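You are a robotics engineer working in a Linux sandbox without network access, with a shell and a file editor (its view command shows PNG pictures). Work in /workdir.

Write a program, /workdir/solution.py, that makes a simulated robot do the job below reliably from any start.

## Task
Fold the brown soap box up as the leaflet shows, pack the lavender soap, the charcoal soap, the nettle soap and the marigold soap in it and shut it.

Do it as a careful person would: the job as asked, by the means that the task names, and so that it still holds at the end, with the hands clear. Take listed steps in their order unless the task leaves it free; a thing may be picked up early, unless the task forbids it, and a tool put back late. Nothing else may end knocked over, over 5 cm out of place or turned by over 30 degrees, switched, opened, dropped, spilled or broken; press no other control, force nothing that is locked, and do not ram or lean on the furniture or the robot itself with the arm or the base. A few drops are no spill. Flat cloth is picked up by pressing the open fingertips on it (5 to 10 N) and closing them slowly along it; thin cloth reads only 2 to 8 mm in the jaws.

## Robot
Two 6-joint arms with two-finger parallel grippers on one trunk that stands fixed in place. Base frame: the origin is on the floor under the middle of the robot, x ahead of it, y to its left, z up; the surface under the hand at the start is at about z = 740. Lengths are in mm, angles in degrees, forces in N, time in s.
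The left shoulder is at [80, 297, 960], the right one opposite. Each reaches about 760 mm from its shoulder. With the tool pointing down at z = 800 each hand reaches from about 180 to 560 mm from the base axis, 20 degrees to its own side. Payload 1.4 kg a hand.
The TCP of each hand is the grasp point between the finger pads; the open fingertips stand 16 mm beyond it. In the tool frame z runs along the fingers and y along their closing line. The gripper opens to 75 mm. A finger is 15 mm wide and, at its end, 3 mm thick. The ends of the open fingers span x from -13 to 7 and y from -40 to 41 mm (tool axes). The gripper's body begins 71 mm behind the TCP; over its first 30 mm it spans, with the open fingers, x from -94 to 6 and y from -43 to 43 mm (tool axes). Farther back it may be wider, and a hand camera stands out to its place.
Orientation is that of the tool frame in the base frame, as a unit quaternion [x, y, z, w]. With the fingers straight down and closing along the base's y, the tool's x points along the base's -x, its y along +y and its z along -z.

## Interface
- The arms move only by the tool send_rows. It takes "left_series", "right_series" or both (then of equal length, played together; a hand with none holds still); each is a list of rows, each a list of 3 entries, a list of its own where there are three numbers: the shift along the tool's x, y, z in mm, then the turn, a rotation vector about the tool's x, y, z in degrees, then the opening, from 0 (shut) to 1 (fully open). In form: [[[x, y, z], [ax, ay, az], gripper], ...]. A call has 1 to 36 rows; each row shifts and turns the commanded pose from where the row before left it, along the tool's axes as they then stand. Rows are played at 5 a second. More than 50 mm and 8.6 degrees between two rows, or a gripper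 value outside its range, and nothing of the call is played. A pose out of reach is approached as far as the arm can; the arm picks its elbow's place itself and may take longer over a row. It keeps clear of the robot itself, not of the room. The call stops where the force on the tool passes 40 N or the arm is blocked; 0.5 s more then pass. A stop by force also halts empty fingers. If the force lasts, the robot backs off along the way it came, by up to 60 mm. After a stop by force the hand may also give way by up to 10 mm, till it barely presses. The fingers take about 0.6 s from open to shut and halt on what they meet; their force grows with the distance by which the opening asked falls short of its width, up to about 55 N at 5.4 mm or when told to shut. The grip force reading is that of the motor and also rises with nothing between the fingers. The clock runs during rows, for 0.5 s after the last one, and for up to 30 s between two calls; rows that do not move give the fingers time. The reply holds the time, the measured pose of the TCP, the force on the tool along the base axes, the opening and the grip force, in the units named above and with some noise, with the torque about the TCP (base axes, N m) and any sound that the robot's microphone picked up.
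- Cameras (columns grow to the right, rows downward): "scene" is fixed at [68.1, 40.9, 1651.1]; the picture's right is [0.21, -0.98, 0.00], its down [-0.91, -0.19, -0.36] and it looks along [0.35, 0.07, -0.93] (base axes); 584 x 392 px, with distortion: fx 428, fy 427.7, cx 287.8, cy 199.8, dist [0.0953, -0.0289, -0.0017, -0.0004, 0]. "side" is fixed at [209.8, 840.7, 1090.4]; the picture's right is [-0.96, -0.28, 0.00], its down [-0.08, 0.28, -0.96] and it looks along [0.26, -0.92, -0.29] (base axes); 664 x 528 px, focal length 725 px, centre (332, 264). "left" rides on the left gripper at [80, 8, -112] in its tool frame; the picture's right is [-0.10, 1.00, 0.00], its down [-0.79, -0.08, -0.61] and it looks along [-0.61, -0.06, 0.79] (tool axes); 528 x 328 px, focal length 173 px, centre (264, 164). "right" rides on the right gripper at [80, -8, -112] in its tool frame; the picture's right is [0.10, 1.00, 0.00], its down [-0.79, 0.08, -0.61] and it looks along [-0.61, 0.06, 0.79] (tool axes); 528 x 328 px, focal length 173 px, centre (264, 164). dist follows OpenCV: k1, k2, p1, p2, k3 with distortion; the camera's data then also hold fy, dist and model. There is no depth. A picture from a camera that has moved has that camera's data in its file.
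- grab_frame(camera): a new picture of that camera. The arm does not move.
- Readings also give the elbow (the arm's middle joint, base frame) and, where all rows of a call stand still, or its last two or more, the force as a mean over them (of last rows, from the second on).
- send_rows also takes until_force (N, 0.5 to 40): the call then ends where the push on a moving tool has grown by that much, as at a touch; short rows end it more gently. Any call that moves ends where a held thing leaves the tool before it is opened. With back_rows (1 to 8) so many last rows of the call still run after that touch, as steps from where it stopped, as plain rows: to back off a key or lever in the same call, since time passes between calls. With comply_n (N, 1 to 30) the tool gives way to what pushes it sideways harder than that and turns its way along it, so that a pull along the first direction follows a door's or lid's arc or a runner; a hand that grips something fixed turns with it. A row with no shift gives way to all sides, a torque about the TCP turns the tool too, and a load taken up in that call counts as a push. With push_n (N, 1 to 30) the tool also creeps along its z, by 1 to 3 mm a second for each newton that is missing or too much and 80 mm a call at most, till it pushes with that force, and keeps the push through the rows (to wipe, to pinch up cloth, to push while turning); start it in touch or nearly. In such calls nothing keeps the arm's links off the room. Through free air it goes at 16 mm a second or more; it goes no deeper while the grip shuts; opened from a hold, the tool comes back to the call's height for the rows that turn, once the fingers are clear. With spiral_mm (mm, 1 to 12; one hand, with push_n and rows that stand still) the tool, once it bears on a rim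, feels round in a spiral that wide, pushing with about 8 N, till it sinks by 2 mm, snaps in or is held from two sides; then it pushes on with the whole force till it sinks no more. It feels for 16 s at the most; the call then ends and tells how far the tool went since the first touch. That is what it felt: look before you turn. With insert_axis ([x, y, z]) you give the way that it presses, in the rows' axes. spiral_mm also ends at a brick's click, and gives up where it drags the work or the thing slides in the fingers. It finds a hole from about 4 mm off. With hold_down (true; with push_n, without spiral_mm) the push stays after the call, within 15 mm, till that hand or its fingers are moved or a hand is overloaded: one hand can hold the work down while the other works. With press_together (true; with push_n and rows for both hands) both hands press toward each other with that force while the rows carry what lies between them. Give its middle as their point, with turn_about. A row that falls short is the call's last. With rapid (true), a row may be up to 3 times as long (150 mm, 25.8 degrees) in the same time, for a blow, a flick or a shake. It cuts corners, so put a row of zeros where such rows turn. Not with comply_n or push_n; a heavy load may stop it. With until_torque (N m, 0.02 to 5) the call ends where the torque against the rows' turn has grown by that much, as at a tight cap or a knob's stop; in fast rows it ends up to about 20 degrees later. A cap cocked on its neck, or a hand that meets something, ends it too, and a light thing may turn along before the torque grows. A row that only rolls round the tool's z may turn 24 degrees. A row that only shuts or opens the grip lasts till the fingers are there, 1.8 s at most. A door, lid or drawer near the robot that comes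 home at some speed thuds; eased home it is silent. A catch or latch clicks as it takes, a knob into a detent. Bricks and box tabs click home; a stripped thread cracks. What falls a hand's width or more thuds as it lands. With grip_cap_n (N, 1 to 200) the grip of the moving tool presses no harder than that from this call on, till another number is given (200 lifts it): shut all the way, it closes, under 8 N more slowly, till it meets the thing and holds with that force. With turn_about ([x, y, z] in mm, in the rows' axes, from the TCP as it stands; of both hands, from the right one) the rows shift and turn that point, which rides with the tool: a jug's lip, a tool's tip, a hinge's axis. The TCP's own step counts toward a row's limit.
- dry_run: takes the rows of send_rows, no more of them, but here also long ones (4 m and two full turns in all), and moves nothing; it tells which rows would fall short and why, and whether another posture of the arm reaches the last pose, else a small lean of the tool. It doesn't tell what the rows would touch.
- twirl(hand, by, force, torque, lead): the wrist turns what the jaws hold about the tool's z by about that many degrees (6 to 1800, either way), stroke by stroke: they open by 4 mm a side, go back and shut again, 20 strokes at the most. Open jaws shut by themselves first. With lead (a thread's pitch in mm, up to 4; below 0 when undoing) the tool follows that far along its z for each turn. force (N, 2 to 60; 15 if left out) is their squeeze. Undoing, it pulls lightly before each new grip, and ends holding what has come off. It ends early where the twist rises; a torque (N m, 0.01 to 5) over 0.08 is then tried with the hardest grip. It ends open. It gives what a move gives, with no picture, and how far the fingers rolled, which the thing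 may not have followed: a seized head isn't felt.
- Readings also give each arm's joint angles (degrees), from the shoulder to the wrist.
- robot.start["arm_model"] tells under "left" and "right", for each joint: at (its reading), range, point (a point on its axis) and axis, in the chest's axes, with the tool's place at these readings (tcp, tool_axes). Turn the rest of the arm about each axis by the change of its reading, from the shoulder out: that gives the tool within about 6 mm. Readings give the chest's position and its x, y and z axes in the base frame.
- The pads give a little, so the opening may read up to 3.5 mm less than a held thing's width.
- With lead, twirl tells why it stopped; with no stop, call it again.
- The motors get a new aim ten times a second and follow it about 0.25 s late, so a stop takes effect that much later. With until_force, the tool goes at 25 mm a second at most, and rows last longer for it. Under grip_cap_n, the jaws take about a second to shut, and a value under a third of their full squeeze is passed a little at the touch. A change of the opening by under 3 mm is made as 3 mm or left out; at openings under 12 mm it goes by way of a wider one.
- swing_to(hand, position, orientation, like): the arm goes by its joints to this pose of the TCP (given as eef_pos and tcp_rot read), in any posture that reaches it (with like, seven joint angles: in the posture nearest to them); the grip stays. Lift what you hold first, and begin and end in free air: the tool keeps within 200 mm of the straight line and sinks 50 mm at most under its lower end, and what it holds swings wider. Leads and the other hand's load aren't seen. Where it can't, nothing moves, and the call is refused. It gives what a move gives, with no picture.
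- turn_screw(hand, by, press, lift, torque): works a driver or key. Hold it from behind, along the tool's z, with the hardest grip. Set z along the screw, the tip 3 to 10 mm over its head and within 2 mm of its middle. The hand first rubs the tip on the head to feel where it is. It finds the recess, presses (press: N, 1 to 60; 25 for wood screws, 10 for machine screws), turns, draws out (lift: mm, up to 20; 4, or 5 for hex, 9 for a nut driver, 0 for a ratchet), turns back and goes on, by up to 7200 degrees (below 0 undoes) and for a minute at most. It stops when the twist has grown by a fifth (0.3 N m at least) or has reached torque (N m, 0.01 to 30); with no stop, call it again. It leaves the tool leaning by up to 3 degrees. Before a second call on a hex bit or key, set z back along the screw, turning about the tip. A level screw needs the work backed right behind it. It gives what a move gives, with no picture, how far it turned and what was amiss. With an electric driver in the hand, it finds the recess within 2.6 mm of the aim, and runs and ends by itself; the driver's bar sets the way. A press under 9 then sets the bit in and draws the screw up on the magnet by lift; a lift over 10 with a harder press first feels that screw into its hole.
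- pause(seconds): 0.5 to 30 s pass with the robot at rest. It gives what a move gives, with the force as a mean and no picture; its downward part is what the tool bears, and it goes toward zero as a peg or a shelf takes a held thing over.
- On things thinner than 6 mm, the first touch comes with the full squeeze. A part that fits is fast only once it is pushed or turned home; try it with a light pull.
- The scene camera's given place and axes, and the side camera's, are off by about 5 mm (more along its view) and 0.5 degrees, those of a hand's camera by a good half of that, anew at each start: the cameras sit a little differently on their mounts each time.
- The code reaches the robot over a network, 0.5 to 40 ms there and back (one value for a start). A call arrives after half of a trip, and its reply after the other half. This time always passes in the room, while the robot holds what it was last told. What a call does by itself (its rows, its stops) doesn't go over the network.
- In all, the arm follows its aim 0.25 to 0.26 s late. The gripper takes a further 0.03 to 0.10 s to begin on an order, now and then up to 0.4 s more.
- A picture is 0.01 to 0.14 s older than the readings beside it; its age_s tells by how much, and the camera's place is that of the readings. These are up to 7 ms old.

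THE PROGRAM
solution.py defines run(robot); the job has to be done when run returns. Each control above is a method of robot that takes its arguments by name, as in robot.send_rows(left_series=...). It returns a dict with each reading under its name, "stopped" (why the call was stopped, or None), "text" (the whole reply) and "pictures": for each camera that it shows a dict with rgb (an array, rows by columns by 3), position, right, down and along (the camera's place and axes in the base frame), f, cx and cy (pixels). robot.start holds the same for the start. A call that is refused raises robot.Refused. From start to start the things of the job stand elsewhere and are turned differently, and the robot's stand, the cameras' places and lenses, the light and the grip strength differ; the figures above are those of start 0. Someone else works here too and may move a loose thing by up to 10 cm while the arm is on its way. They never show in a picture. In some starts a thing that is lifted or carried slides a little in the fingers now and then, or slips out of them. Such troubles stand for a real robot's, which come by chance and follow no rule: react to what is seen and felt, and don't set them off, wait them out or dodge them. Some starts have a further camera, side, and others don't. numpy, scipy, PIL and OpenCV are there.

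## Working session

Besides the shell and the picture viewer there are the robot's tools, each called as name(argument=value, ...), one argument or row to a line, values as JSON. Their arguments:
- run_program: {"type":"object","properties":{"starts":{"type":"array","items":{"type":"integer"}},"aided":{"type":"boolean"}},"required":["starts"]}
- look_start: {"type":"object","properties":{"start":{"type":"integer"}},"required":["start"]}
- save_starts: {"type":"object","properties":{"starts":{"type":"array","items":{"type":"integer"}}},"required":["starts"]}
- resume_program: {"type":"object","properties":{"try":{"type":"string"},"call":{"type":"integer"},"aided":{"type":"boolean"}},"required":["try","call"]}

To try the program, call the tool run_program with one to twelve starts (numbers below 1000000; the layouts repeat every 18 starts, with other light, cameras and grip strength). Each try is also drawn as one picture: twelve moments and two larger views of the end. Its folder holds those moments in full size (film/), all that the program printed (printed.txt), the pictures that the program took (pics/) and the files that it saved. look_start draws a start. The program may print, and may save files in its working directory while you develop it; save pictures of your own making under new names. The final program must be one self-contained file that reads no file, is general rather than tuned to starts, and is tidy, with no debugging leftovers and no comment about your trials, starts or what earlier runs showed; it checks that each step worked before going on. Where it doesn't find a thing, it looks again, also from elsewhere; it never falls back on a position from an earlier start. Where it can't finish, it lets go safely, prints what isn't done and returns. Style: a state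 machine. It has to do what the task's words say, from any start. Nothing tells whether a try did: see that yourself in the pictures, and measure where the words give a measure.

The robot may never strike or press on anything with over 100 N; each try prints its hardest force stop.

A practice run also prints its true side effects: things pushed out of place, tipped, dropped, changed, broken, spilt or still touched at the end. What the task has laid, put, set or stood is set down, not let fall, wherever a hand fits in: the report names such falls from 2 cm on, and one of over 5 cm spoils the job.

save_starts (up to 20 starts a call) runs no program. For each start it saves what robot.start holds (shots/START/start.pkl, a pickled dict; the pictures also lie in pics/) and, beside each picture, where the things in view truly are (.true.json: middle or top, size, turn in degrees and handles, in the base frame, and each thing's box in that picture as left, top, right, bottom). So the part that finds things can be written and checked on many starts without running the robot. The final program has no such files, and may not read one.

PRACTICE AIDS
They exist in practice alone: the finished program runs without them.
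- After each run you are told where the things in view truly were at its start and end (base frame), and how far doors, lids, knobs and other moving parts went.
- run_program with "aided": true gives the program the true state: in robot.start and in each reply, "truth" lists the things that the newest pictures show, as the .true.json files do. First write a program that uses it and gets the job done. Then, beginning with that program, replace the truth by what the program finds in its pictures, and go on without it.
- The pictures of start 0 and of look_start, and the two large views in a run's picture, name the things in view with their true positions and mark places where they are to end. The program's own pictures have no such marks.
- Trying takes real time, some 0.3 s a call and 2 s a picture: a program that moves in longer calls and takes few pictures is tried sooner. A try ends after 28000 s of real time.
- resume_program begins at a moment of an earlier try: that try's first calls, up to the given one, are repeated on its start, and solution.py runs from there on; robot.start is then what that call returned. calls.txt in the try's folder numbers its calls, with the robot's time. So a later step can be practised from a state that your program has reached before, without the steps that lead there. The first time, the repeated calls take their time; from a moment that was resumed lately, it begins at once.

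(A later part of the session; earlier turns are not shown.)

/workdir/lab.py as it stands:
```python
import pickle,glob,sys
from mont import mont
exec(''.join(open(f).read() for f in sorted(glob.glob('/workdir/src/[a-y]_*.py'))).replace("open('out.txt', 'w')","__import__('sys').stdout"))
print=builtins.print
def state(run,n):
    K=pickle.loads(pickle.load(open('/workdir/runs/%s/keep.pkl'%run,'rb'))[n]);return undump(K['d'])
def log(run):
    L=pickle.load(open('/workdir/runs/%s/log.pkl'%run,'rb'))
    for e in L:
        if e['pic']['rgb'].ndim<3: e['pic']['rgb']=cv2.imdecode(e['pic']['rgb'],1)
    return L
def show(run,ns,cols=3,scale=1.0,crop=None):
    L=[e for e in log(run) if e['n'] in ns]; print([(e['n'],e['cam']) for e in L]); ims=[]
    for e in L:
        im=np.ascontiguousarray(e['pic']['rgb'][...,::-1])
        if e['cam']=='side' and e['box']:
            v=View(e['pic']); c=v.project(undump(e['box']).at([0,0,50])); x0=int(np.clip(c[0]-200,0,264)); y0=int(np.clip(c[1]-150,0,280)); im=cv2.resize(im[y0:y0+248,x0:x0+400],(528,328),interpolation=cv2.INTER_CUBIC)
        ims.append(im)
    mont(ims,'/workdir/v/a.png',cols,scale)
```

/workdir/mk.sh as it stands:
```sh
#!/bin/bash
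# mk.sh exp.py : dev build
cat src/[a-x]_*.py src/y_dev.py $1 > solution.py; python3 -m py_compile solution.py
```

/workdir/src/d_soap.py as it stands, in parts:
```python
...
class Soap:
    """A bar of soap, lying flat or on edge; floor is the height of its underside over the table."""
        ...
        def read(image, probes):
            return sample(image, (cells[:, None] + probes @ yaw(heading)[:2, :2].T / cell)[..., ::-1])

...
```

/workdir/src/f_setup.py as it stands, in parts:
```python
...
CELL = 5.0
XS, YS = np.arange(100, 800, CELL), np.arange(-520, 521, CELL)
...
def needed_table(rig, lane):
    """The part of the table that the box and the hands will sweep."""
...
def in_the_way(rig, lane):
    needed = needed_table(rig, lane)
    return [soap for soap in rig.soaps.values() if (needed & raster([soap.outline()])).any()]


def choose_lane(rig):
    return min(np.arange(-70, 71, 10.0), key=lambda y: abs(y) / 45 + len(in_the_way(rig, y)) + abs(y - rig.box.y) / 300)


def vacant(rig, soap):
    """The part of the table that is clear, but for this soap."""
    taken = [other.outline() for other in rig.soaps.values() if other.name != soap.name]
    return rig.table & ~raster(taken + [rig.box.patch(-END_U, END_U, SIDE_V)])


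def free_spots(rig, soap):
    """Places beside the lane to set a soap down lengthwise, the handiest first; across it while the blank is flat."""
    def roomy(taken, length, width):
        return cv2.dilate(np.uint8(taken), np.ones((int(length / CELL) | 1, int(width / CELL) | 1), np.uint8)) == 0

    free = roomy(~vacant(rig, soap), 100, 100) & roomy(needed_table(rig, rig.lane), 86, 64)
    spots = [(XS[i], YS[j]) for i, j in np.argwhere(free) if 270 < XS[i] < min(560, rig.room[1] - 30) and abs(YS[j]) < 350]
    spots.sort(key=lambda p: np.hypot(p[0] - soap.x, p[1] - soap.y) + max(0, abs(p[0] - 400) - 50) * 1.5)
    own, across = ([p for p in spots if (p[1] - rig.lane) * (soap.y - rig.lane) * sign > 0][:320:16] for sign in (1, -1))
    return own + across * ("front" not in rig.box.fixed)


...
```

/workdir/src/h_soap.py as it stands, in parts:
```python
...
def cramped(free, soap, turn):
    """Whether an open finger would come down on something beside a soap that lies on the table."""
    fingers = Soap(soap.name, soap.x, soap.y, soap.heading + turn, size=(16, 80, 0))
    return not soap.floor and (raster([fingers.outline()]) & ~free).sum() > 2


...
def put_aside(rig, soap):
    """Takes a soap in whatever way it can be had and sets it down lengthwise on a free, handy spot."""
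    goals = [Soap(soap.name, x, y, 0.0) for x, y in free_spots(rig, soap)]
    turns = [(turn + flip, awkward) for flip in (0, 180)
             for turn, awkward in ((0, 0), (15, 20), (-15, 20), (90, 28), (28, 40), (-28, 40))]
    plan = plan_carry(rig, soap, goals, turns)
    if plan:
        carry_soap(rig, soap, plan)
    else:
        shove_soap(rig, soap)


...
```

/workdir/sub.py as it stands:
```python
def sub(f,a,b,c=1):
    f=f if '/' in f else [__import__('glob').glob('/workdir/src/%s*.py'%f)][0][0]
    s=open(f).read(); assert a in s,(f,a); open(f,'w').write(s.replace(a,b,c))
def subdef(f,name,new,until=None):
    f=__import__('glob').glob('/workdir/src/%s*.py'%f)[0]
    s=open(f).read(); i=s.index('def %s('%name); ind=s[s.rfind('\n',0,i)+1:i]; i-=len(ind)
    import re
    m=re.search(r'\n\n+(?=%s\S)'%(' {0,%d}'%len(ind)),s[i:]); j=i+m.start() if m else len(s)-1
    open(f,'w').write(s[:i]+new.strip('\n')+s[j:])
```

View /workdir/v/a.png

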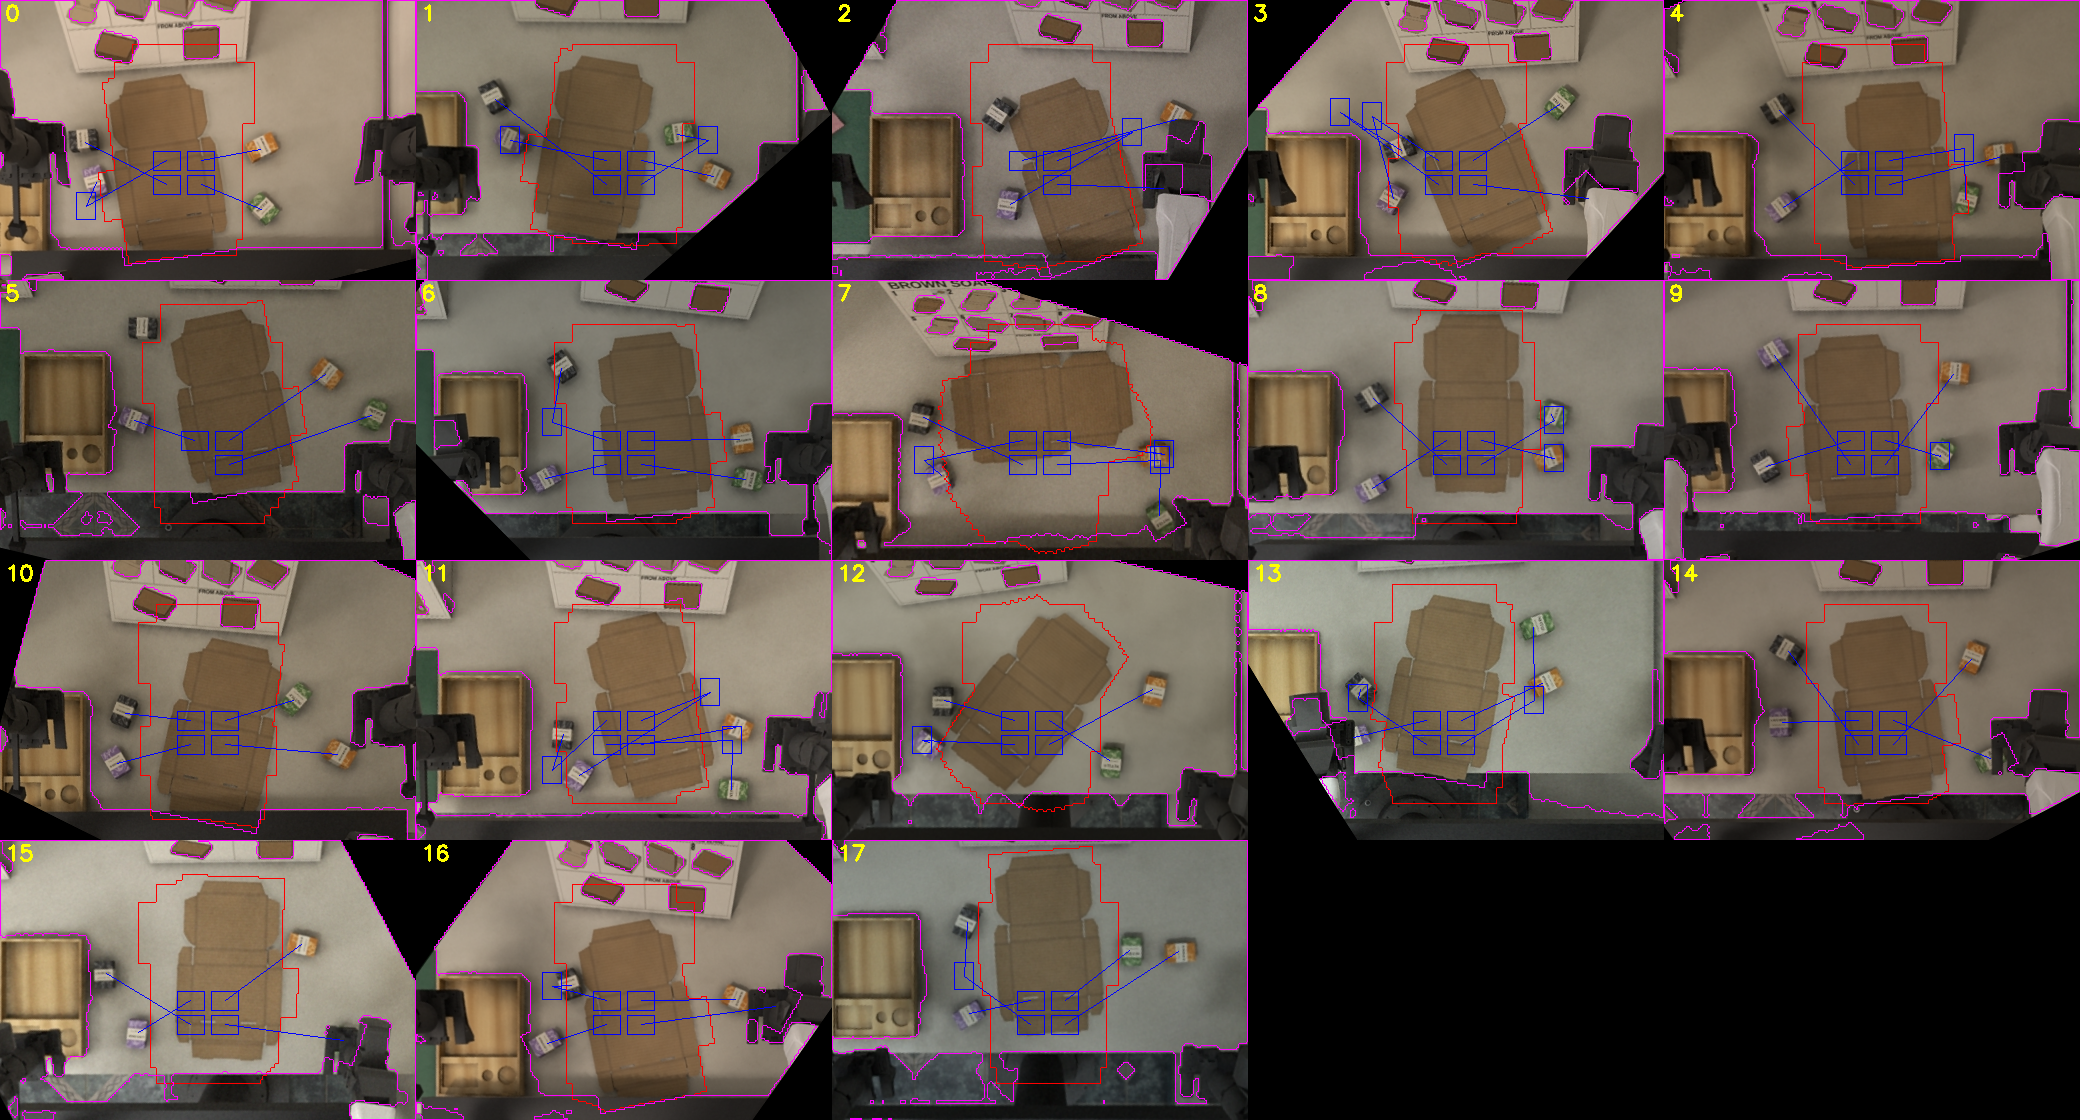

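```bash
cd /workdir; export OMP_NUM_THREADS=1 OPENBLAS_NUM_THREADS=1
python3 - <<'EOF'
from sub import *
s=open('src/f_setup.py').read()
i=s.index('def choose_lane'); j=s.index('def vacant')
s=s[:i]+s[j:]
open('src/f_setup.py','w').write(s)
subdef('f_','free_spots','''
def free_spots(rig, soap, lane, across=False):
    """Places on the soap's side of the lane, or across it, to set the soap down lengthwise; the handiest first."""
    def roomy(taken, length, width):
        return cv2.dilate(np.uint8(taken), np.ones((int(length / CELL) | 1, int(width / CELL) | 1), np.uint8)) == 0

    free = roomy(~vacant(rig, soap), 100, 100) & roomy(needed_table(rig, lane), 86, 64)
    spots = [(x, y) for x, y in np.argwhere(free) * CELL + (XS[0], YS[0])
             if 270 < x < min(580, rig.room[1] - 30) and abs(y) < 350 and ((y > lane) != (soap.y > lane)) == across]
    return sorted(spots, key=lambda p: np.hypot(p[0] - soap.x, p[1] - soap.y) + max(0, abs(p[0] - 400) - 50) * 1.5)


def choose_lane(rig):
    """A lane near the robot's middle, for which few soaps must be moved and those have room to go."""
    def cost(lane):
        moves = sum(1 + 2 * np.exp(-len(free_spots(rig, soap, lane)) / 60) for soap in in_the_way(rig, lane))
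        return moves + abs(lane) / 45 + abs(lane - rig.box.y) / 300

    return min(np.arange(-70, 71, 10.0), key=cost)
''')
sub('h_','''    goals = [Soap(soap.name, x, y, 0.0) for x, y in free_spots(rig, soap)]
''','''    sides = (False,) if "front" in rig.box.fixed else (False, True)
    goals = [Soap(soap.name, x, y, 0.0) for across in sides for x, y in free_spots(rig, soap, rig.lane, across)[:320:16]]
''')
EOF
time python3 tc.py
```

```text
0 lane 60.0 ['lav l (343,278,17)->(285,305,0)(0, 0, 0)'] | []
1 lane 0.0 ['lav l (449,282,67)->(450,285,0)(0, 0, 0)', 'net r (463,-134,-81)->(450,-210,0)(0, 0, 0)'] | ['cha l (552,321,26)->(338,43,90)(0, 180, 12)']
2 lane 0.0 ['lav r (288,74,-10)->(470,-230,0)(0, 0, 0)', 'cha l (509,98,-34)->(565,210,0)(0, 0, 18)'] | ['cha l (565,210,0)->(398,43,90)(0, 180, 18)']
3 lane 0.0 ['lav l (303,156,-29)->(510,210,0)(0, 0, 6)', 'cha l (424,136,-69)->(520,290,0)(0, 0, 6)'] | ['lav l (510,210,0)->(398,43,90)(0, 180, 6)', 'net r (539,-258,-42)->(398,-43,90)(0, 0, 6)', 'cha l (520,290,0)->(338,43,90)(0, 180, 6)']
4 lane 0.0 ['net r (300,-234,-16)->(430,-230,0)(0, 0, 0)'] | ['cha l (523,232,-58)->(338,43,90)(0, 180, 6)']
5 lane -10.0 [] | ['mar r (563,-293,52)->(398,-53,90)(0, 0, 18)', 'DRAW charcoal (675,161,88)']
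6 lane -60.0 [] | ['cha l (580,156,34)->(338,-17,90)(0, 180, 30)']
7 lane 0.0 ['lav l (310,247,22)->(350,290,0)(0, 0, 0)', 'mar r (369,-280,-81)->(365,-310,0)(0, 0, 0)'] | ['net r (212,-298,32)->(350,-300,0)(-15, -15, 0)']
8 lane -20.0 ['net r (463,-239,68)->(450,-245,0)(0, 0, 0)', 'mar r (356,-230,-67)->(355,-245,0)(0, 0, 0)'] | []
9 lane 10.0 ['net r (361,-171,-34)->(360,-170,0)(0, 0, 0)'] | ['lav l (612,245,-58)->(338,53,90)(0, 180, 41)']
10 lane 0.0 [] | []
11 lane -40.0 ['lav l (262,111,-34)->(455,170,0)(0, 0, 0)', 'cha l (363,151,-4)->(365,165,0)(0, 0, 0)'] | ['net r (227,-268,84)->(350,-270,0)(270, 270, 0)']
12 lane 20.0 ['lav l (345,276,51)->(350,295,0)(0, 0, 0)'] | []
13 lane 30.0 ['cha l (476,240,45)->(455,245,0)(0, 0, 0)'] | ['net r (631,-194,-72)->(450,-195,0)(90, 90, 36)']
14 lane -10.0 [] | ['mar r (552,-249,-21)->(338,-53,90)(0, 0, 12)']
15 lane 0.0 [] | []
16 lane 0.0 ['cha l (438,132,20)->(435,180,0)(0, 0, 0)'] | []
17 lane -20.0 ['cha l (593,182,-22)->(460,190,0)(0, 0, 24)'] | ['net r (524,-224,-0)->(398,-63,90)(0, 0, 6)']
real	0m21.054s
user	0m20.695s
sys	0m0.400s
```

```bash
cd /workdir; sed -i 's|lane)) / 60) for soap|lane)) / 30) for soap|' src/f_setup.py; echo "DEV.update(troubles=5, visits=5)" > e.py; ./mk.sh e.py; python3 -m pyflakes solution.py 2>/dev/null | head; python3 -c "import ast;ast.parse(open('solution.py').read())"; rm -rf old/src_092; cp -r src old/src_092
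```

```text
(no output)
```

run_program(
  starts=[54,55,56,57,60,61,62,65,66,67,70,63],
  aided=true,
)

```text
start 54: the program ran to its end; ended at 1163 s after 733 calls; force stops 0; side effects: none; picture: runs/092_start54/film.png
truly, at the start (base frame, mm): brown soap box middle [325.0, 96.0, 741.0], turned -82.0 degrees; lavender soap middle [343.0, 277.0, 752.0], turned 17.0 degrees; brown soap box inside top [326.0, 96.0, 743.0], turned -82.0 degrees; charcoal soap middle [444.0, 305.0, 752.0], turned -85.0 degrees; nettle soap middle [276.0, -133.0, 752.0], turned -134.0 degrees; marigold soap middle [426.0, -130.0, 752.0], turned 116.0 degrees; brown soap box right front ear middle [247.0, -28.0, 741.0], turned to 0.0 degrees (shut 90.0, open 0.0); brown soap box right side middle [341.0, -14.0, 741.0], turned to 0.0 degrees (shut 90.0, open 0.0); brown soap box front wall middle [232.0, 82.0, 741.0], turned to -0.0 degrees (shut 90.0, open 0.0); brown soap box wall top middle [209.0, 79.0, 741.0], turned to 0.0 degrees (shut 90.0, open 0.0); brown soap box inner wall middle [187.0, 75.0, 741.0], turned to 0.0 degrees (shut 90.0, open 0.0); brown soap box right back ear middle [433.0, 0.0, 741.0], turned to 0.0 degrees (shut 90.0, open 0.0); brown soap box left side middle [308.0, 206.0, 741.0], turned to 0.0 degrees (shut 90.0, open 0.0); brown soap box left front ear middle [214.0, 192.0, 741.0], turned to 0.0 degrees (shut 90.0, open 0.0); brown soap box back wall middle [417.0, 110.0, 741.0], turned to -0.0 degrees (shut 90.0, open 0.0); brown soap box left back ear middle [400.0, 219.0, 741.0], turned to 0.0 degrees (shut 90.0, open 0.0)
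truly, at the end (base frame, mm): brown soap box middle [363.0, 64.0, 741.0], turned -87.0 degrees; lavender soap middle [397.0, 105.0, 755.0], turned -87.0 degrees; brown soap box inside top [364.0, 65.0, 743.0], turned -87.0 degrees; charcoal soap middle [335.0, 105.0, 755.0], turned -86.0 degrees; nettle soap middle [341.0, 19.0, 755.0], turned -87.0 degrees; marigold soap middle [401.0, 21.0, 755.0], turned -87.0 degrees; gift crate middle [308.0, 500.0, 756.0], turned -90.0 degrees; brown soap box left side middle [358.0, 156.0, 761.0], turned to 89.3 degrees (shut 90.0, open 0.0); brown soap box left lid wing middle [471.0, 164.0, 839.0], turned to 64.9 degrees (shut 90.0, open 0.0); brown soap box left back ear middle [429.0, 138.0, 761.0], turned to 90.4 degrees (shut 90.0, open 0.0); brown soap box wall top middle [292.0, 61.0, 781.0], turned to 84.4 degrees (shut 90.0, open 0.0); brown soap box inner wall middle [296.0, 61.0, 762.0], turned to 94.5 degrees (shut 90.0, open 0.0); brown soap box front wall middle [289.0, 60.0, 761.0], turned to 89.2 degrees (shut 90.0, open 0.0); brown soap box lid flap middle [502.0, 72.0, 911.0], turned to 47.4 degrees (shut 90.0, open 0.0); brown soap box lid middle [488.0, 71.0, 833.0], turned to 30.7 degrees (shut 90.0, open 0.0); brown soap box right side middle [368.0, -27.0, 761.0], turned to 89.8 degrees (shut 90.0, open 0.0)
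truly, parts that move: brown soap box right front ear turns from 90 (shut) to 0 (open) degrees: 0 at the start, -77.3 to 160 on the way, 89.5 at the end; brown soap box right side turns from 90 (shut) to 0 (open) degrees: 0 at the start, 0 to 160.7 on the way, 89.8 at the end; brown soap box front wall turns from 90 (shut) to 0 (open) degrees: -0 at the start, -0 to 91.4 on the way, 89.2 at the end; brown soap box wall top turns from 90 (shut) to 0 (open) degrees: 0 at the start, -0.4 to 97.7 on the way, 84.4 at the end; brown soap box inner wall turns from 90 (shut) to 0 (open) degrees: 0 at the start, -1.6 to 120.2 on the way, 94.5 at the end; brown soap box right back ear turns from 90 (shut) to 0 (open) degrees: 0 at the start, -77.3 to 172 on the way, 91.7 at the end; brown soap box left side turns from 90 (shut) to 0 (open) degrees: 0 at the start, 0 to 149.9 on the way, 89.3 at the end; brown soap box left front ear turns from 90 (shut) to 0 (open) degrees: 0 at the start, -38.2 to 159.6 on the way, 89.5 at the end

start 55: the program ran to its end; ended at 1136 s after 702 calls; force stops 0; side effects: none; picture: runs/092_start55/film.png
truly, at the start (base frame, mm): brown soap box middle [368.0, 81.0, 741.0], turned -100.0 degrees; lavender soap middle [448.0, 278.0, 752.0], turned -114.0 degrees; brown soap box inside top [370.0, 80.0, 743.0], turned -100.0 degrees; charcoal soap middle [551.0, 319.0, 752.0], turned -154.0 degrees; nettle soap middle [460.0, -135.0, 752.0], turned -81.0 degrees; marigold soap middle [356.0, -223.0, 752.0], turned 64.0 degrees; brown soap box right front ear middle [256.0, -13.0, 741.0], turned to 0.0 degrees (shut 90.0, open 0.0); brown soap box left front ear middle [293.0, 206.0, 741.0], turned to 0.0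 degrees (shut 90.0, open 0.0); brown soap box left side middle [387.0, 190.0, 741.0], turned to 0.0 degrees (shut 90.0, open 0.0); brown soap box right side middle [350.0, -29.0, 741.0], turned to 0.0 degrees (shut 90.0, open 0.0); brown soap box front wall middle [276.0, 96.0, 741.0], turned to -0.0 degrees (shut 90.0, open 0.0); brown soap box wall top middle [253.0, 100.0, 741.0], turned to -0.0 degrees (shut 90.0, open 0.0); brown soap box left back ear middle [479.0, 175.0, 741.0], turned to 0.0 degrees (shut 90.0, open 0.0); brown soap box inner wall middle [231.0, 104.0, 741.0], turned to -0.0 degrees (shut 90.0, open 0.0); brown soap box right back ear middle [442.0, -44.0, 741.0], turned to 0.0 degrees (shut 90.0, open 0.0); brown soap box back wall middle [461.0, 65.0, 741.0], turned to -0.0 degrees (shut 90.0, open 0.0)
truly, at the end (base frame, mm): brown soap box middle [363.0, -2.0, 741.0], turned -86.0 degrees; lavender soap middle [395.0, 39.0, 755.0], turned 92.0 degrees; brown soap box inside top [364.0, -2.0, 743.0], turned -86.0 degrees; charcoal soap middle [333.0, 41.0, 755.0], turned 92.0 degrees; nettle soap middle [401.0, -42.0, 755.0], turned 93.0 degrees; marigold soap middle [336.0, -43.0, 755.0], turned 95.0 degrees; gift crate middle [408.0, 500.0, 756.0], turned -90.0 degrees; brown soap box left side middle [357.0, 89.0, 761.0], turned to 89.9 degrees (shut 90.0, open 0.0); brown soap box right side middle [368.0, -94.0, 761.0], turned to 90.5 degrees (shut 90.0, open 0.0); brown soap box left lid wing middle [463.0, 98.0, 840.0], turned to 60.7 degrees (shut 90.0, open 0.0); brown soap box right front ear middle [296.0, -74.0, 761.0], turned to 89.5 degrees (shut 90.0, open 0.0); brown soap box left front ear middle [288.0, 60.0, 761.0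], turned to 89.5 degrees (shut 90.0, open 0.0); brown soap box right lid wing middle [474.0, -89.0, 840.0], turned to 63.9 degrees (shut 90.0, open 0.0); brown soap box left back ear middle [429.0, 71.0, 761.0], turned to 89.2 degrees (shut 90.0, open 0.0); brown soap box right back ear middle [438.0, -67.0, 761.0], turned to 89.2 degrees (shut 90.0, open 0.0); brown soap box wall top middle [292.0, -7.0, 781.0], turned to 86.7 degrees (shut 90.0, open 0.0)
truly, parts that move: brown soap box right front ear turns from 90 (shut) to 0 (open) degrees: 0 at the start, -75.4 to 160.9 on the way, 89.5 at the end; brown soap box left front ear turns from 90 (shut) to 0 (open) degrees: 0 at the start, -29.9 to 161.1 on the way, 89.5 at the end; brown soap box left side turns from 90 (shut) to 0 (open) degrees: 0 at the start, 0 to 147.6 on the way, 89.9 at the end; brown soap box right side turns from 90 (shut) to 0 (open) degrees: 0 at the start, 0 to 160.4 on the way, 90.5 at the end; brown soap box front wall turns from 90 (shut) to 0 (open) degrees: -0 at the start, -0 to 91.3 on the way, 89.2 at the end; brown soap box wall top turns from 90 (shut) to 0 (open) degrees: -0 at the start, -0.2 to 98.5 on the way, 86.7 at the end; brown soap box left back ear turns from 90 (shut) to 0 (open) degrees: 0 at the start, -29.9 to 172 on the way, 89.2 at the end; brown soap box inner wall turns from 90 (shut) to 0 (open) degrees: -0 at the start, -1 to 117.3 on the way, 92.2 at the end

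start 56: the program ran to its end; ended at 734 s after 463 calls; force stops 0; side effects: none; picture: runs/092_start56/film.png
truly, at the start (base frame, mm): brown soap box middle [318.0, -109.0, 741.0], turned -71.0 degrees; lavender soap middle [290.0, 72.0, 752.0], turned -9.0 degrees; brown soap box inside top [319.0, -108.0, 743.0], turned -71.0 degrees; charcoal soap middle [511.0, 98.0, 752.0], turned 145.0 degrees; nettle soap middle [332.0, -307.0, 752.0], turned 0.0 degrees; marigold soap middle [507.0, -338.0, 752.0], turned -117.0 degrees; brown soap box left side middle [282.0, -3.0, 741.0], turned to 0.0 degrees (shut 90.0, open 0.0); brown soap box left back ear middle [370.0, 26.0, 741.0], turned to 0.0 degrees (shut 90.0, open 0.0); brown soap box left front ear middle [192.0, -34.0, 742.0], turned to -0.0 degrees (shut 90.0, open 0.0); brown soap box right front ear middle [263.0, -244.0, 741.0], turned to 0.0 degrees (shut 90.0, open 0.0); brown soap box right side middle [353.0, -214.0, 741.0], turned to 0.0 degrees (shut 90.0, open 0.0); brown soap box back wall middle [406.0, -79.0, 741.0], turned to 0.0 degrees (shut 90.0, open 0.0); brown soap box front wall middle [229.0, -139.0, 741.0], turned to -0.0 degrees (shut 90.0, open 0.0); brown soap box wall top middle [207.0, -146.0, 741.0], turned to 0.0 degrees (shut 90.0, open 0.0); brown soap box left lid wing middle [460.0, 47.0, 741.0], turned to -0.0 degrees (shut 90.0, open 0.0); brown soap box right back ear middle [441.0, -184.0, 741.0], turned to 0.0 degrees (shut 90.0, open 0.0)
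truly, at the end (base frame, mm): brown soap box middle [397.0, -4.0, 741.0], turned -90.0 degrees; lavender soap middle [558.0, 254.0, 752.0], turned 0.0 degrees; brown soap box inside top [398.0, -4.0, 743.0], turned -90.0 degrees; charcoal soap middle [564.0, 332.0, 752.0], turned -180.0 degrees; nettle soap middle [332.0, -307.0, 752.0], turned 0.0 degrees; marigold soap middle [507.0, -338.0, 752.0], turned -117.0 degrees; gift crate middle [358.0, 300.0, 756.0], turned -90.0 degrees; brown soap box left side middle [397.0, 90.0, 761.0], turned to 83.3 degrees (shut 90.0, open 0.0); brown soap box left front ear middle [323.0, 66.0, 764.0], turned to 82.2 degrees (shut 90.0, open 0.0); brown soap box right side middle [396.0, -98.0, 761.0], turned to 83.5 degrees (shut 90.0, open 0.0); brown soap box right front ear middle [323.0, -74.0, 764.0], turned to 83.3 degrees (shut 90.0, open 0.0); brown soap box left back ear middle [467.0, 67.0, 763.0], turned to 91.7 degrees (shut 90.0, open 0.0); brown soap box right back ear middle [466.0, -76.0, 763.0], turned to 92.7 degrees (shut 90.0, open 0.0); pink face cloth middle [453.0, 613.0, 763.0], its own corners [[456.0, 686.0, 746.0], [399.0, 602.0, 745.0], [488.0, 482.0, 745.0], [525.0, 686.0, 746.0]], 33% lying open; brown soap box wall top middle [280.0, -4.0, 742.0], turned to -0.3 degrees (shut 90.0, open 0.0); brown soap box front wall middle [303.0, -4.0, 742.0], turned to 0.4 degrees (shut 90.0, open 0.0)
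truly, parts that move: brown soap box left side turns from 90 (shut) to 0 (open) degrees: 0 at the start, -0.1 to 153.8 on the way, 83.3 at the end; brown soap box left back ear turns from 90 (shut) to 0 (open) degrees: 0 at the start, -51.2 to 172.1 on the way, 91.7 at the end; brown soap box left front ear turns from 90 (shut) to 0 (open) degrees: -0 at the start, -51.3 to 161.4 on the way, 82.2 at the end; brown soap box right front ear turns from 90 (shut) to 0 (open) degrees: 0 at the start, -36.2 to 162.7 on the way, 83.3 at the end; brown soap box right side turns from 90 (shut) to 0 (open) degrees: 0 at the start, 0 to 149.3 on the way, 83.5 at the end; brown soap box back wall turns from 90 (shut) to 0 (open) degrees: 0 at the start, -0.1 to 85.8 on the way, 30.7 at the end; brown soap box front wall turns from 90 (shut) to 0 (open) degrees: -0 at the start, -0 to 0.8 on the way, 0.4 at the end; brown soap box wall top turns from 90 (shut) to 0 (open) degrees: 0 at the start, -0.5 to 0 on the way, -0.3 at the end

start 57: the program ran to its end; ended at 1134 s after 775 calls; force stops 0; side effects: none; picture: runs/092_start57/film.png
truly, at the start (base frame, mm): brown soap box middle [341.0, -75.0, 741.0], turned -67.0 degrees; lavender soap middle [303.0, 152.0, 752.0], turned 151.0 degrees; brown soap box inside top [343.0, -74.0, 743.0], turned -67.0 degrees; charcoal soap middle [425.0, 133.0, 752.0], turned 111.0 degrees; nettle soap middle [539.0, -260.0, 752.0], turned -41.0 degrees; marigold soap middle [306.0, -329.0, 752.0], turned 45.0 degrees; brown soap box left side middle [299.0, 28.0, 741.0], turned to -0.0 degrees (shut 90.0, open 0.0); brown soap box left front ear middle [211.0, -9.0, 741.0], turned to 0.0 degrees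 (shut 90.0, open 0.0); brown soap box right front ear middle [296.0, -214.0, 741.0], turned to 0.0 degrees (shut 90.0, open 0.0); brown soap box left back ear middle [385.0, 63.0, 741.0], turned to 0.0 degrees (shut 90.0, open 0.0); brown soap box right side middle [384.0, -178.0, 741.0], turned to 0.0 degrees (shut 90.0, open 0.0); brown soap box front wall middle [255.0, -111.0, 741.0], turned to 0.0 degrees (shut 90.0, open 0.0); brown soap box wall top middle [234.0, -120.0, 741.0], turned to 0.0 degrees (shut 90.0, open 0.0); brown soap box inner wall middle [213.0, -128.0, 741.0], turned to 0.0 degrees (shut 90.0, open 0.0); brown soap box back wall middle [428.0, -39.0, 741.0], turned to 0.0 degrees (shut 90.0, open 0.0); brown soap box left lid wing middle [473.0, 90.0, 741.0], turned to 0.0 degrees (shut 90.0, open 0.0)
truly, at the end (base frame, mm): brown soap box middle [352.0, -37.0, 741.0], turned -95.0 degrees; brown soap box inside top [354.0, -37.0, 743.0], turned -95.0 degrees; charcoal soap middle [327.0, 10.0, 755.0], turned 85.0 degrees; marigold soap middle [324.0, -74.0, 755.0], turned 83.0 degrees; gift crate middle [308.0, 350.0, 756.0], turned -90.0 degrees; brown soap box right side middle [345.0, -128.0, 761.0], turned to 89.5 degrees (shut 90.0, open 0.0); brown soap box right lid wing middle [348.0, -125.0, 763.0], turned to 87.1 degrees (shut 90.0, open 0.0); brown soap box left side middle [360.0, 54.0, 761.0], turned to 89.5 degrees (shut 90.0, open 0.0); brown soap box left lid wing middle [362.0, 50.0, 763.0], turned to 87.1 degrees (shut 90.0, open 0.0); brown soap box wall top middle [281.0, -31.0, 781.0], turned to 86.0 degrees (shut 90.0, open 0.0); brown soap box lid middle [357.0, -37.0, 777.0], turned to 92.5 degrees (shut 90.0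, open 0.0); brown soap box inner wall middle [285.0, -31.0, 762.0], turned to 92.9 degrees (shut 90.0, open 0.0); brown soap box front wall middle [278.0, -31.0, 761.0], turned to 89.2 degrees (shut 90.0, open 0.0); brown soap box lid flap middle [289.0, -32.0, 759.0], turned to 87.8 degrees (shut 90.0, open 0.0); brown soap box back wall middle [426.0, -43.0, 761.0], turned to 90.3 degrees (shut 90.0, open 0.0); pink face cloth middle [403.0, 663.0, 763.0], its own corners [[406.0, 736.0, 746.0], [349.0, 652.0, 745.0], [438.0, 532.0, 745.0], [475.0, 736.0, 746.0]], 33% lying open
truly, parts that move: brown soap box left side turns from 90 (shut) to 0 (open) degrees: -0 at the start, -0.1 to 160.3 on the way, 89.5 at the end; brown soap box left front ear turns from 90 (shut) to 0 (open) degrees: 0 at the start, -74.4 to 159.4 on the way, 89.5 at the end; brown soap box right front ear turns from 90 (shut) to 0 (open) degrees: 0 at the start, -44.4 to 162.2 on the way, 89.5 at the end; brown soap box left back ear turns from 90 (shut) to 0 (open) degrees: 0 at the start, -74.4 to 172.1 on the way, 89.1 at the end; brown soap box right side turns from 90 (shut) to 0 (open) degrees: 0 at the start, 0 to 151.6 on the way, 89.5 at the end; brown soap box front wall turns from 90 (shut) to 0 (open) degrees: 0 at the start, 0 to 91.3 on the way, 89.2 at the end; brown soap box wall top turns from 90 (shut) to 0 (open) degrees: 0 at the start, 0 to 98.4 on the way, 86 at the end; brown soap box inner wall turns from 90 (shut) to 0 (open) degrees: 0 at the start, -1.5 to 120.2 on the way, 92.9 at the end

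start 60: the program ran to its end; ended at 1052 s after 657 calls; force stops 0; side effects: none; picture: runs/092_start60/film.png
truly, at the start (base frame, mm): brown soap box middle [381.0, -82.0, 741.0], turned -84.0 degrees; lavender soap middle [304.0, 191.0, 752.0], turned 119.0 degrees; brown soap box inside top [383.0, -81.0, 743.0], turned -84.0 degrees; charcoal soap middle [579.0, 151.0, 752.0], turned -146.0 degrees; nettle soap middle [301.0, -306.0, 752.0], turned 77.0 degrees; marigold soap middle [401.0, -291.0, 752.0], turned 10.0 degrees; brown soap box left front ear middle [274.0, 18.0, 741.0], turned to 0.0 degrees (shut 90.0, open 0.0); brown soap box left side middle [368.0, 29.0, 741.0], turned to 0.0 degrees (shut 90.0, open 0.0); brown soap box front wall middle [288.0, -92.0, 741.0], turned to -0.0 degrees (shut 90.0, open 0.0); brown soap box wall top middle [265.0, -95.0, 741.0], turned to 0.0 degrees (shut 90.0, open 0.0); brown soap box inner wall middle [243.0, -97.0, 741.0], turned to 0.0 degrees (shut 90.0, open 0.0); brown soap box right front ear middle [299.0, -202.0, 741.0], turned to 0.0 degrees (shut 90.0, open 0.0); brown soap box right side middle [393.0, -192.0, 741.0], turned to 0.0 degrees (shut 90.0, open 0.0); brown soap box left back ear middle [461.0, 39.0, 741.0], turned to 0.0 degrees (shut 90.0, open 0.0); brown soap box back wall middle [474.0, -71.0, 741.0], turned to -0.0 degrees (shut 90.0, open 0.0); brown soap box right back ear middle [486.0, -181.0, 741.0], turned to 0.0 degrees (shut 90.0, open 0.0)
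truly, at the end (base frame, mm): brown soap box middle [364.0, -67.0, 741.0], turned -88.0 degrees; lavender soap middle [397.0, -21.0, 755.0], turned 92.0 degrees; brown soap box inside top [366.0, -67.0, 743.0], turned -88.0 degrees; charcoal soap middle [339.0, -23.0, 755.0], turned 89.0 degrees; nettle soap middle [342.0, -112.0, 755.0], turned 91.0 degrees; marigold soap middle [401.0, -109.0, 755.0], turned 92.0 degrees; gift crate middle [408.0, 350.0, 756.0], turned -90.0 degrees; brown soap box right side middle [367.0, -159.0, 761.0], turned to 89.8 degrees (shut 90.0, open 0.0); brown soap box right front ear middle [295.0, -137.0, 761.0], turned to 89.5 degrees (shut 90.0, open 0.0); brown soap box right lid wing middle [474.0, -158.0, 840.0], turned to 63.9 degrees (shut 90.0, open 0.0); brown soap box right back ear middle [437.0, -135.0, 761.0], turned to 89.1 degrees (shut 90.0, open 0.0); brown soap box wall top middle [293.0, -69.0, 781.0], turned to 87.1 degrees (shut 90.0, open 0.0); brown soap box inner wall middle [297.0, -69.0, 762.0], turned to 91.8 degrees (shut 90.0, open 0.0); brown soap box front wall middle [290.0, -69.0, 761.0], turned to 89.2 degrees (shut 90.0, open 0.0); brown soap box lid flap middle [490.0, -64.0, 912.0], turned to 55.0 degrees (shut 90.0, open 0.0); brown soap box lid middle [484.0, -64.0, 834.0], turned to 36.3 degrees (shut 90.0, open 0.0)
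truly, parts that move: brown soap box left front ear turns from 90 (shut) to 0 (open) degrees: 0 at the start, -76.3 to 160.9 on the way, 89.5 at the end; brown soap box left side turns from 90 (shut) to 0 (open) degrees: 0 at the start, 0 to 160.4 on the way, 90.2 at the end; brown soap box front wall turns from 90 (shut) to 0 (open) degrees: -0 at the start, -0 to 91.3 on the way, 89.2 at the end; brown soap box wall top turns from 90 (shut) to 0 (open) degrees: 0 at the start, 0 to 98.1 on the way, 87.1 at the end; brown soap box inner wall turns from 90 (shut) to 0 (open) degrees: 0 at the start, -1 to 119.6 on the way, 91.8 at the end; brown soap box right front ear turns from 90 (shut) to 0 (open) degrees: 0 at the start, -36.3 to 161.5 on the way, 89.5 at the end; brown soap box right side turns from 90 (shut) to 0 (open) degrees: 0 at the start, 0 to 149.4 on the way, 89.8 at the end; brown soap box left back ear turns from 90 (shut) to 0 (open) degrees: 0 at the start, -76.3 to 172 on the way, 89.1 at the end

start 61: the program ran to its end; ended at 1408 s after 892 calls; force stops 1, the hardest at 40 N; side effects: none; picture: runs/092_start61/film.png
truly, at the start (base frame, mm): brown soap box middle [480.0, 54.0, 741.0], turned -174.0 degrees; lavender soap middle [309.0, 242.0, 752.0], turned -157.0 degrees; brown soap box inside top [480.0, 53.0, 743.0], turned -174.0 degrees; charcoal soap middle [455.0, 288.0, 752.0], turned -12.0 degrees; nettle soap middle [211.0, -300.0, 752.0], turned 32.0 degrees; marigold soap middle [367.0, -282.0, 752.0], turned 99.0 degrees; brown soap box right front ear middle [359.0, 137.0, 741.0], turned to 0.0 degrees (shut 90.0, open 0.0); brown soap box right side middle [369.0, 43.0, 741.0], turned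 to 0.0 degrees (shut 90.0, open 0.0); brown soap box front wall middle [470.0, 148.0, 741.0], turned to -0.0 degrees (shut 90.0, open 0.0); brown soap box right back ear middle [379.0, -50.0, 741.0], turned to 0.0 degrees (shut 90.0, open 0.0); brown soap box wall top middle [467.0, 170.0, 741.0], turned to 0.0 degrees (shut 90.0, open 0.0); brown soap box inner wall middle [465.0, 193.0, 741.0], turned to 0.0 degrees (shut 90.0, open 0.0); brown soap box right lid wing middle [398.0, -140.0, 741.0], turned to 0.0 degrees (shut 90.0, open 0.0); brown soap box back wall middle [489.0, -39.0, 741.0], turned to -0.0 degrees (shut 90.0, open 0.0); brown soap box left front ear middle [580.0, 160.0, 741.0], turned to 0.0 degrees (shut 90.0, open 0.0); brown soap box left side middle [590.0, 66.0, 741.0], turned to 0.0 degrees (shut 90.0, open 0.0)
truly, at the end (base frame, mm): brown soap box middle [353.0, -17.0, 741.0], turned -85.0 degrees; lavender soap middle [386.0, 29.0, 755.0], turned 95.0 degrees; brown soap box inside top [355.0, -17.0, 743.0], turned -85.0 degrees; charcoal soap middle [327.0, 25.0, 755.0], turned -86.0 degrees; nettle soap middle [331.0, -62.0, 755.0], turned 94.0 degrees; marigold soap middle [391.0, -57.0, 755.0], turned -86.0 degrees; gift crate middle [308.0, 450.0, 756.0], turned -90.0 degrees; brown soap box right side middle [361.0, -108.0, 761.0], turned to 88.9 degrees (shut 90.0, open 0.0); brown soap box left lid wing middle [455.0, 86.0, 840.0], turned to 62.7 degrees (shut 90.0, open 0.0); brown soap box left side middle [345.0, 75.0, 761.0], turned to 89.1 degrees (shut 90.0, open 0.0); brown soap box right lid wing middle [471.0, -100.0, 840.0], turned to 65.1 degrees (shut 90.0, open 0.0); brown soap box right back ear middle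 [429.0, -80.0, 761.0], turned to 91.0 degrees (shut 90.0, open 0.0); brown soap box left back ear middle [417.0, 59.0, 761.0], turned to 90.0 degrees (shut 90.0, open 0.0); brown soap box wall top middle [282.0, -23.0, 781.0], turned to 85.8 degrees (shut 90.0, open 0.0); brown soap box front wall middle [279.0, -23.0, 761.0], turned to 89.2 degrees (shut 90.0, open 0.0); brown soap box inner wall middle [286.0, -23.0, 762.0], turned to 93.1 degrees (shut 90.0, open 0.0)
truly, parts that move: brown soap box right front ear turns from 90 (shut) to 0 (open) degrees: 0 at the start, -52.8 to 155.6 on the way, 89.5 at the end; brown soap box right side turns from 90 (shut) to 0 (open) degrees: 0 at the start, -0.1 to 154.3 on the way, 88.9 at the end; brown soap box front wall turns from 90 (shut) to 0 (open) degrees: -0 at the start, -0.7 to 92 on the way, 89.2 at the end; brown soap box right back ear turns from 90 (shut) to 0 (open) degrees: 0 at the start, -52.8 to 172.1 on the way, 91 at the end; brown soap box wall top turns from 90 (shut) to 0 (open) degrees: 0 at the start, -0.6 to 97.5 on the way, 85.8 at the end; brown soap box inner wall turns from 90 (shut) to 0 (open) degrees: 0 at the start, -1.1 to 120 on the way, 93.1 at the end; brown soap box right lid wing turns from 90 (shut) to 0 (open) degrees: 0 at the start, -0.4 to 126.7 on the way, 65.1 at the end; brown soap box back wall turns from 90 (shut) to 0 (open) degrees: -0 at the start, -0 to 86.3 on the way, 41.5 at the end

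start 62: the program ran to its end; ended at 1330 s after 813 calls; force stops 0; side effects: none; picture: runs/092_start62/film.png
truly, at the start (base frame, mm): brown soap box middle [430.0, -37.0, 741.0], turned -90.0 degrees; lavender soap middle [280.0, 205.0, 752.0], turned -60.0 degrees; brown soap box inside top [432.0, -37.0, 743.0], turned -90.0 degrees; charcoal soap middle [502.0, 205.0, 752.0], turned 122.0 degrees; nettle soap middle [463.0, -238.0, 752.0], turned 69.0 degrees; marigold soap middle [357.0, -229.0, 752.0], turned 113.0 degrees; brown soap box left front ear middle [335.0, 74.0, 741.0], turned to 0.0 degrees (shut 90.0, open 0.0); brown soap box left side middle [430.0, 74.0, 741.0], turned to 0.0 degrees (shut 90.0, open 0.0); brown soap box right front ear middle [335.0, -148.0, 741.0], turned to 0.0 degrees (shut 90.0, open 0.0); brown soap box wall top middle [313.0, -37.0, 741.0], turned to 0.0 degrees (shut 90.0, open 0.0); brown soap box inner wall middle [291.0, -37.0, 741.0], turned to 0.0 degrees (shut 90.0, open 0.0); brown soap box front wall middle [336.0, -37.0, 741.0], turned to -0.0 degrees (shut 90.0, open 0.0); brown soap box right side middle [430.0, -148.0, 741.0], turned to 0.0 degrees (shut 90.0, open 0.0); brown soap box left back ear middle [523.0, 74.0, 741.0], turned to 0.0 degrees (shut 90.0, open 0.0); brown soap box right back ear middle [523.0, -148.0, 741.0], turned to 0.0 degrees (shut 90.0, open 0.0); brown soap box back wall middle [524.0, -37.0, 741.0], turned to -0.0 degrees (shut 90.0, open 0.0)
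truly, at the end (base frame, mm): brown soap box middle [359.0, -21.0, 741.0], turned -91.0 degrees; lavender soap middle [397.0, 22.0, 755.0], turned -91.0 degrees; brown soap box inside top [361.0, -21.0, 743.0], turned -91.0 degrees; charcoal soap middle [337.0, 21.0, 755.0], turned 88.0 degrees; nettle soap middle [395.0, -68.0, 755.0], turned 89.0 degrees; marigold soap middle [334.0, -66.0, 755.0], turned -92.0 degrees; gift crate middle [408.0, 400.0, 756.0], turned -90.0 degrees; brown soap box right side middle [357.0, -113.0, 761.0], turned to 89.4 degrees (shut 90.0, open 0.0); brown soap box right lid wing middle [469.0, -117.0, 839.0], turned to 64.8 degrees (shut 90.0, open 0.0); brown soap box left side middle [361.0, 70.0, 761.0], turned to 89.9 degrees (shut 90.0, open 0.0); brown soap box right back ear middle [428.0, -93.0, 761.0], turned to 89.5 degrees (shut 90.0, open 0.0); brown soap box left lid wing middle [474.0, 69.0, 839.0], turned to 64.4 degrees (shut 90.0, open 0.0); brown soap box wall top middle [288.0, -20.0, 781.0], turned to 79.4 degrees (shut 90.0, open 0.0); brown soap box inner wall middle [292.0, -20.0, 763.0], turned to 99.4 degrees (shut 90.0, open 0.0); brown soap box front wall middle [285.0, -20.0, 761.0], turned to 89.3 degrees (shut 90.0, open 0.0); brown soap box left back ear middle [430.0, 46.0, 761.0], turned to 94.6 degrees (shut 90.0, open 0.0)
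truly, parts that move: brown soap box left front ear turns from 90 (shut) to 0 (open) degrees: 0 at the start, -23.4 to 161.2 on the way, 89.5 at the end; brown soap box left side turns from 90 (shut) to 0 (open) degrees: 0 at the start, 0 to 145.1 on the way, 89.9 at the end; brown soap box right front ear turns from 90 (shut) to 0 (open) degrees: 0 at the start, -32.3 to 162.4 on the way, 89.5 at the end; brown soap box wall top turns from 90 (shut) to 0 (open) degrees: 0 at the start, -0.1 to 83 on the way, 79.4 at the end; brown soap box inner wall turns from 90 (shut) to 0 (open) degrees: 0 at the start, -1.5 to 120.1 on the way, 99.4 at the end; brown soap box front wall turns from 90 (shut) to 0 (open) degrees: -0 at the start, -0 to 92.5 on the way, 89.3 at the end; brown soap box right side turns from 90 (shut) to 0 (open) degrees: 0 at the start, 0 to 148.2 on the way, 89.4 at the end; brown soap box left back ear turns from 90 (shut) to 0 (open) degrees: 0 at the start, -23.3 to 172.1 on the way, 94.6 at the end

start 65: the program ran to its end; ended at 1253 s after 827 calls; force stops 0; side effects: none; picture: runs/092_start65/film.png
truly, at the start (base frame, mm): brown soap box middle [378.0, -70.0, 741.0], turned -77.0 degrees; lavender soap middle [262.0, 114.0, 752.0], turned 147.0 degrees; brown soap box inside top [380.0, -70.0, 743.0], turned -77.0 degrees; charcoal soap middle [362.0, 155.0, 752.0], turned -5.0 degrees; nettle soap middle [229.0, -262.0, 752.0], turned -96.0 degrees; marigold soap middle [381.0, -272.0, 752.0], turned -113.0 degrees; brown soap box left side middle [353.0, 38.0, 741.0], turned to 0.0 degrees (shut 90.0, open 0.0); brown soap box left front ear middle [260.0, 16.0, 741.0], turned to 0.0 degrees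 (shut 90.0, open 0.0); brown soap box left back ear middle [443.0, 59.0, 741.0], turned to 0.0 degrees (shut 90.0, open 0.0); brown soap box front wall middle [287.0, -92.0, 741.0], turned to -0.0 degrees (shut 90.0, open 0.0); brown soap box right front ear middle [312.0, -200.0, 741.0], turned to 0.0 degrees (shut 90.0, open 0.0); brown soap box wall top middle [265.0, -97.0, 741.0], turned to 0.0 degrees (shut 90.0, open 0.0); brown soap box back wall middle [470.0, -48.0, 741.0], turned to -0.0 degrees (shut 90.0, open 0.0); brown soap box inner wall middle [243.0, -103.0, 741.0], turned to 0.0 degrees (shut 90.0, open 0.0); brown soap box left lid wing middle [534.0, 72.0, 741.0], turned to 0.0 degrees (shut 90.0, open 0.0); brown soap box right side middle [404.0, -178.0, 741.0], turned to 0.0 degrees (shut 90.0, open 0.0)
truly, at the end (base frame, mm): brown soap box middle [379.0, -36.0, 741.0], turned -86.0 degrees; lavender soap middle [352.0, 4.0, 755.0], turned 94.0 degrees; brown soap box inside top [381.0, -36.0, 743.0], turned -86.0 degrees; charcoal soap middle [411.0, 10.0, 755.0], turned -86.0 degrees; nettle soap middle [359.0, -81.0, 755.0], turned -86.0 degrees; marigold soap middle [418.0, -78.0, 755.0], turned -86.0 degrees; gift crate middle [358.0, 350.0, 756.0], turned -90.0 degrees; brown soap box right front ear middle [313.0, -108.0, 761.0], turned to 89.5 degrees (shut 90.0, open 0.0); brown soap box right side middle [386.0, -127.0, 761.0], turned to 89.4 degrees (shut 90.0, open 0.0); brown soap box right lid wing middle [389.0, -123.0, 763.0], turned to 87.1 degrees (shut 90.0, open 0.0); brown soap box wall top middle [308.0, -41.0, 781.0], turned to 87.4 degrees (shut 90.0, open 0.0); brown soap box right back ear middle [455.0, -100.0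, 761.0], turned to 90.2 degrees (shut 90.0, open 0.0); brown soap box front wall middle [305.0, -41.0, 761.0], turned to 89.2 degrees (shut 90.0, open 0.0); brown soap box inner wall middle [312.0, -40.0, 762.0], turned to 91.6 degrees (shut 90.0, open 0.0); brown soap box lid flap middle [316.0, -40.0, 759.0], turned to 87.2 degrees (shut 90.0, open 0.0); brown soap box left side middle [373.0, 56.0, 761.0], turned to 90.2 degrees (shut 90.0, open 0.0)
truly, parts that move: brown soap box left side turns from 90 (shut) to 0 (open) degrees: 0 at the start, -0.1 to 152.1 on the way, 90.2 at the end; brown soap box left front ear turns from 90 (shut) to 0 (open) degrees: 0 at the start, -45.7 to 163.1 on the way, 89.5 at the end; brown soap box left back ear turns from 90 (shut) to 0 (open) degrees: 0 at the start, -45.7 to 172.1 on the way, 90.2 at the end; brown soap box front wall turns from 90 (shut) to 0 (open) degrees: -0 at the start, -0 to 91.2 on the way, 89.2 at the end; brown soap box right front ear turns from 90 (shut) to 0 (open) degrees: 0 at the start, -37.9 to 162.5 on the way, 89.5 at the end; brown soap box wall top turns from 90 (shut) to 0 (open) degrees: 0 at the start, -0.1 to 98.2 on the way, 87.4 at the end; brown soap box back wall turns from 90 (shut) to 0 (open) degrees: -0 at the start, -0.4 to 90.6 on the way, 89.8 at the end; brown soap box inner wall turns from 90 (shut) to 0 (open) degrees: 0 at the start, -1.4 to 120 on the way, 91.6 at the end

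start 66: the program ran to its end; ended at 1163 s after 726 calls; force stops 0; side effects: none; picture: runs/092_start66/film.png
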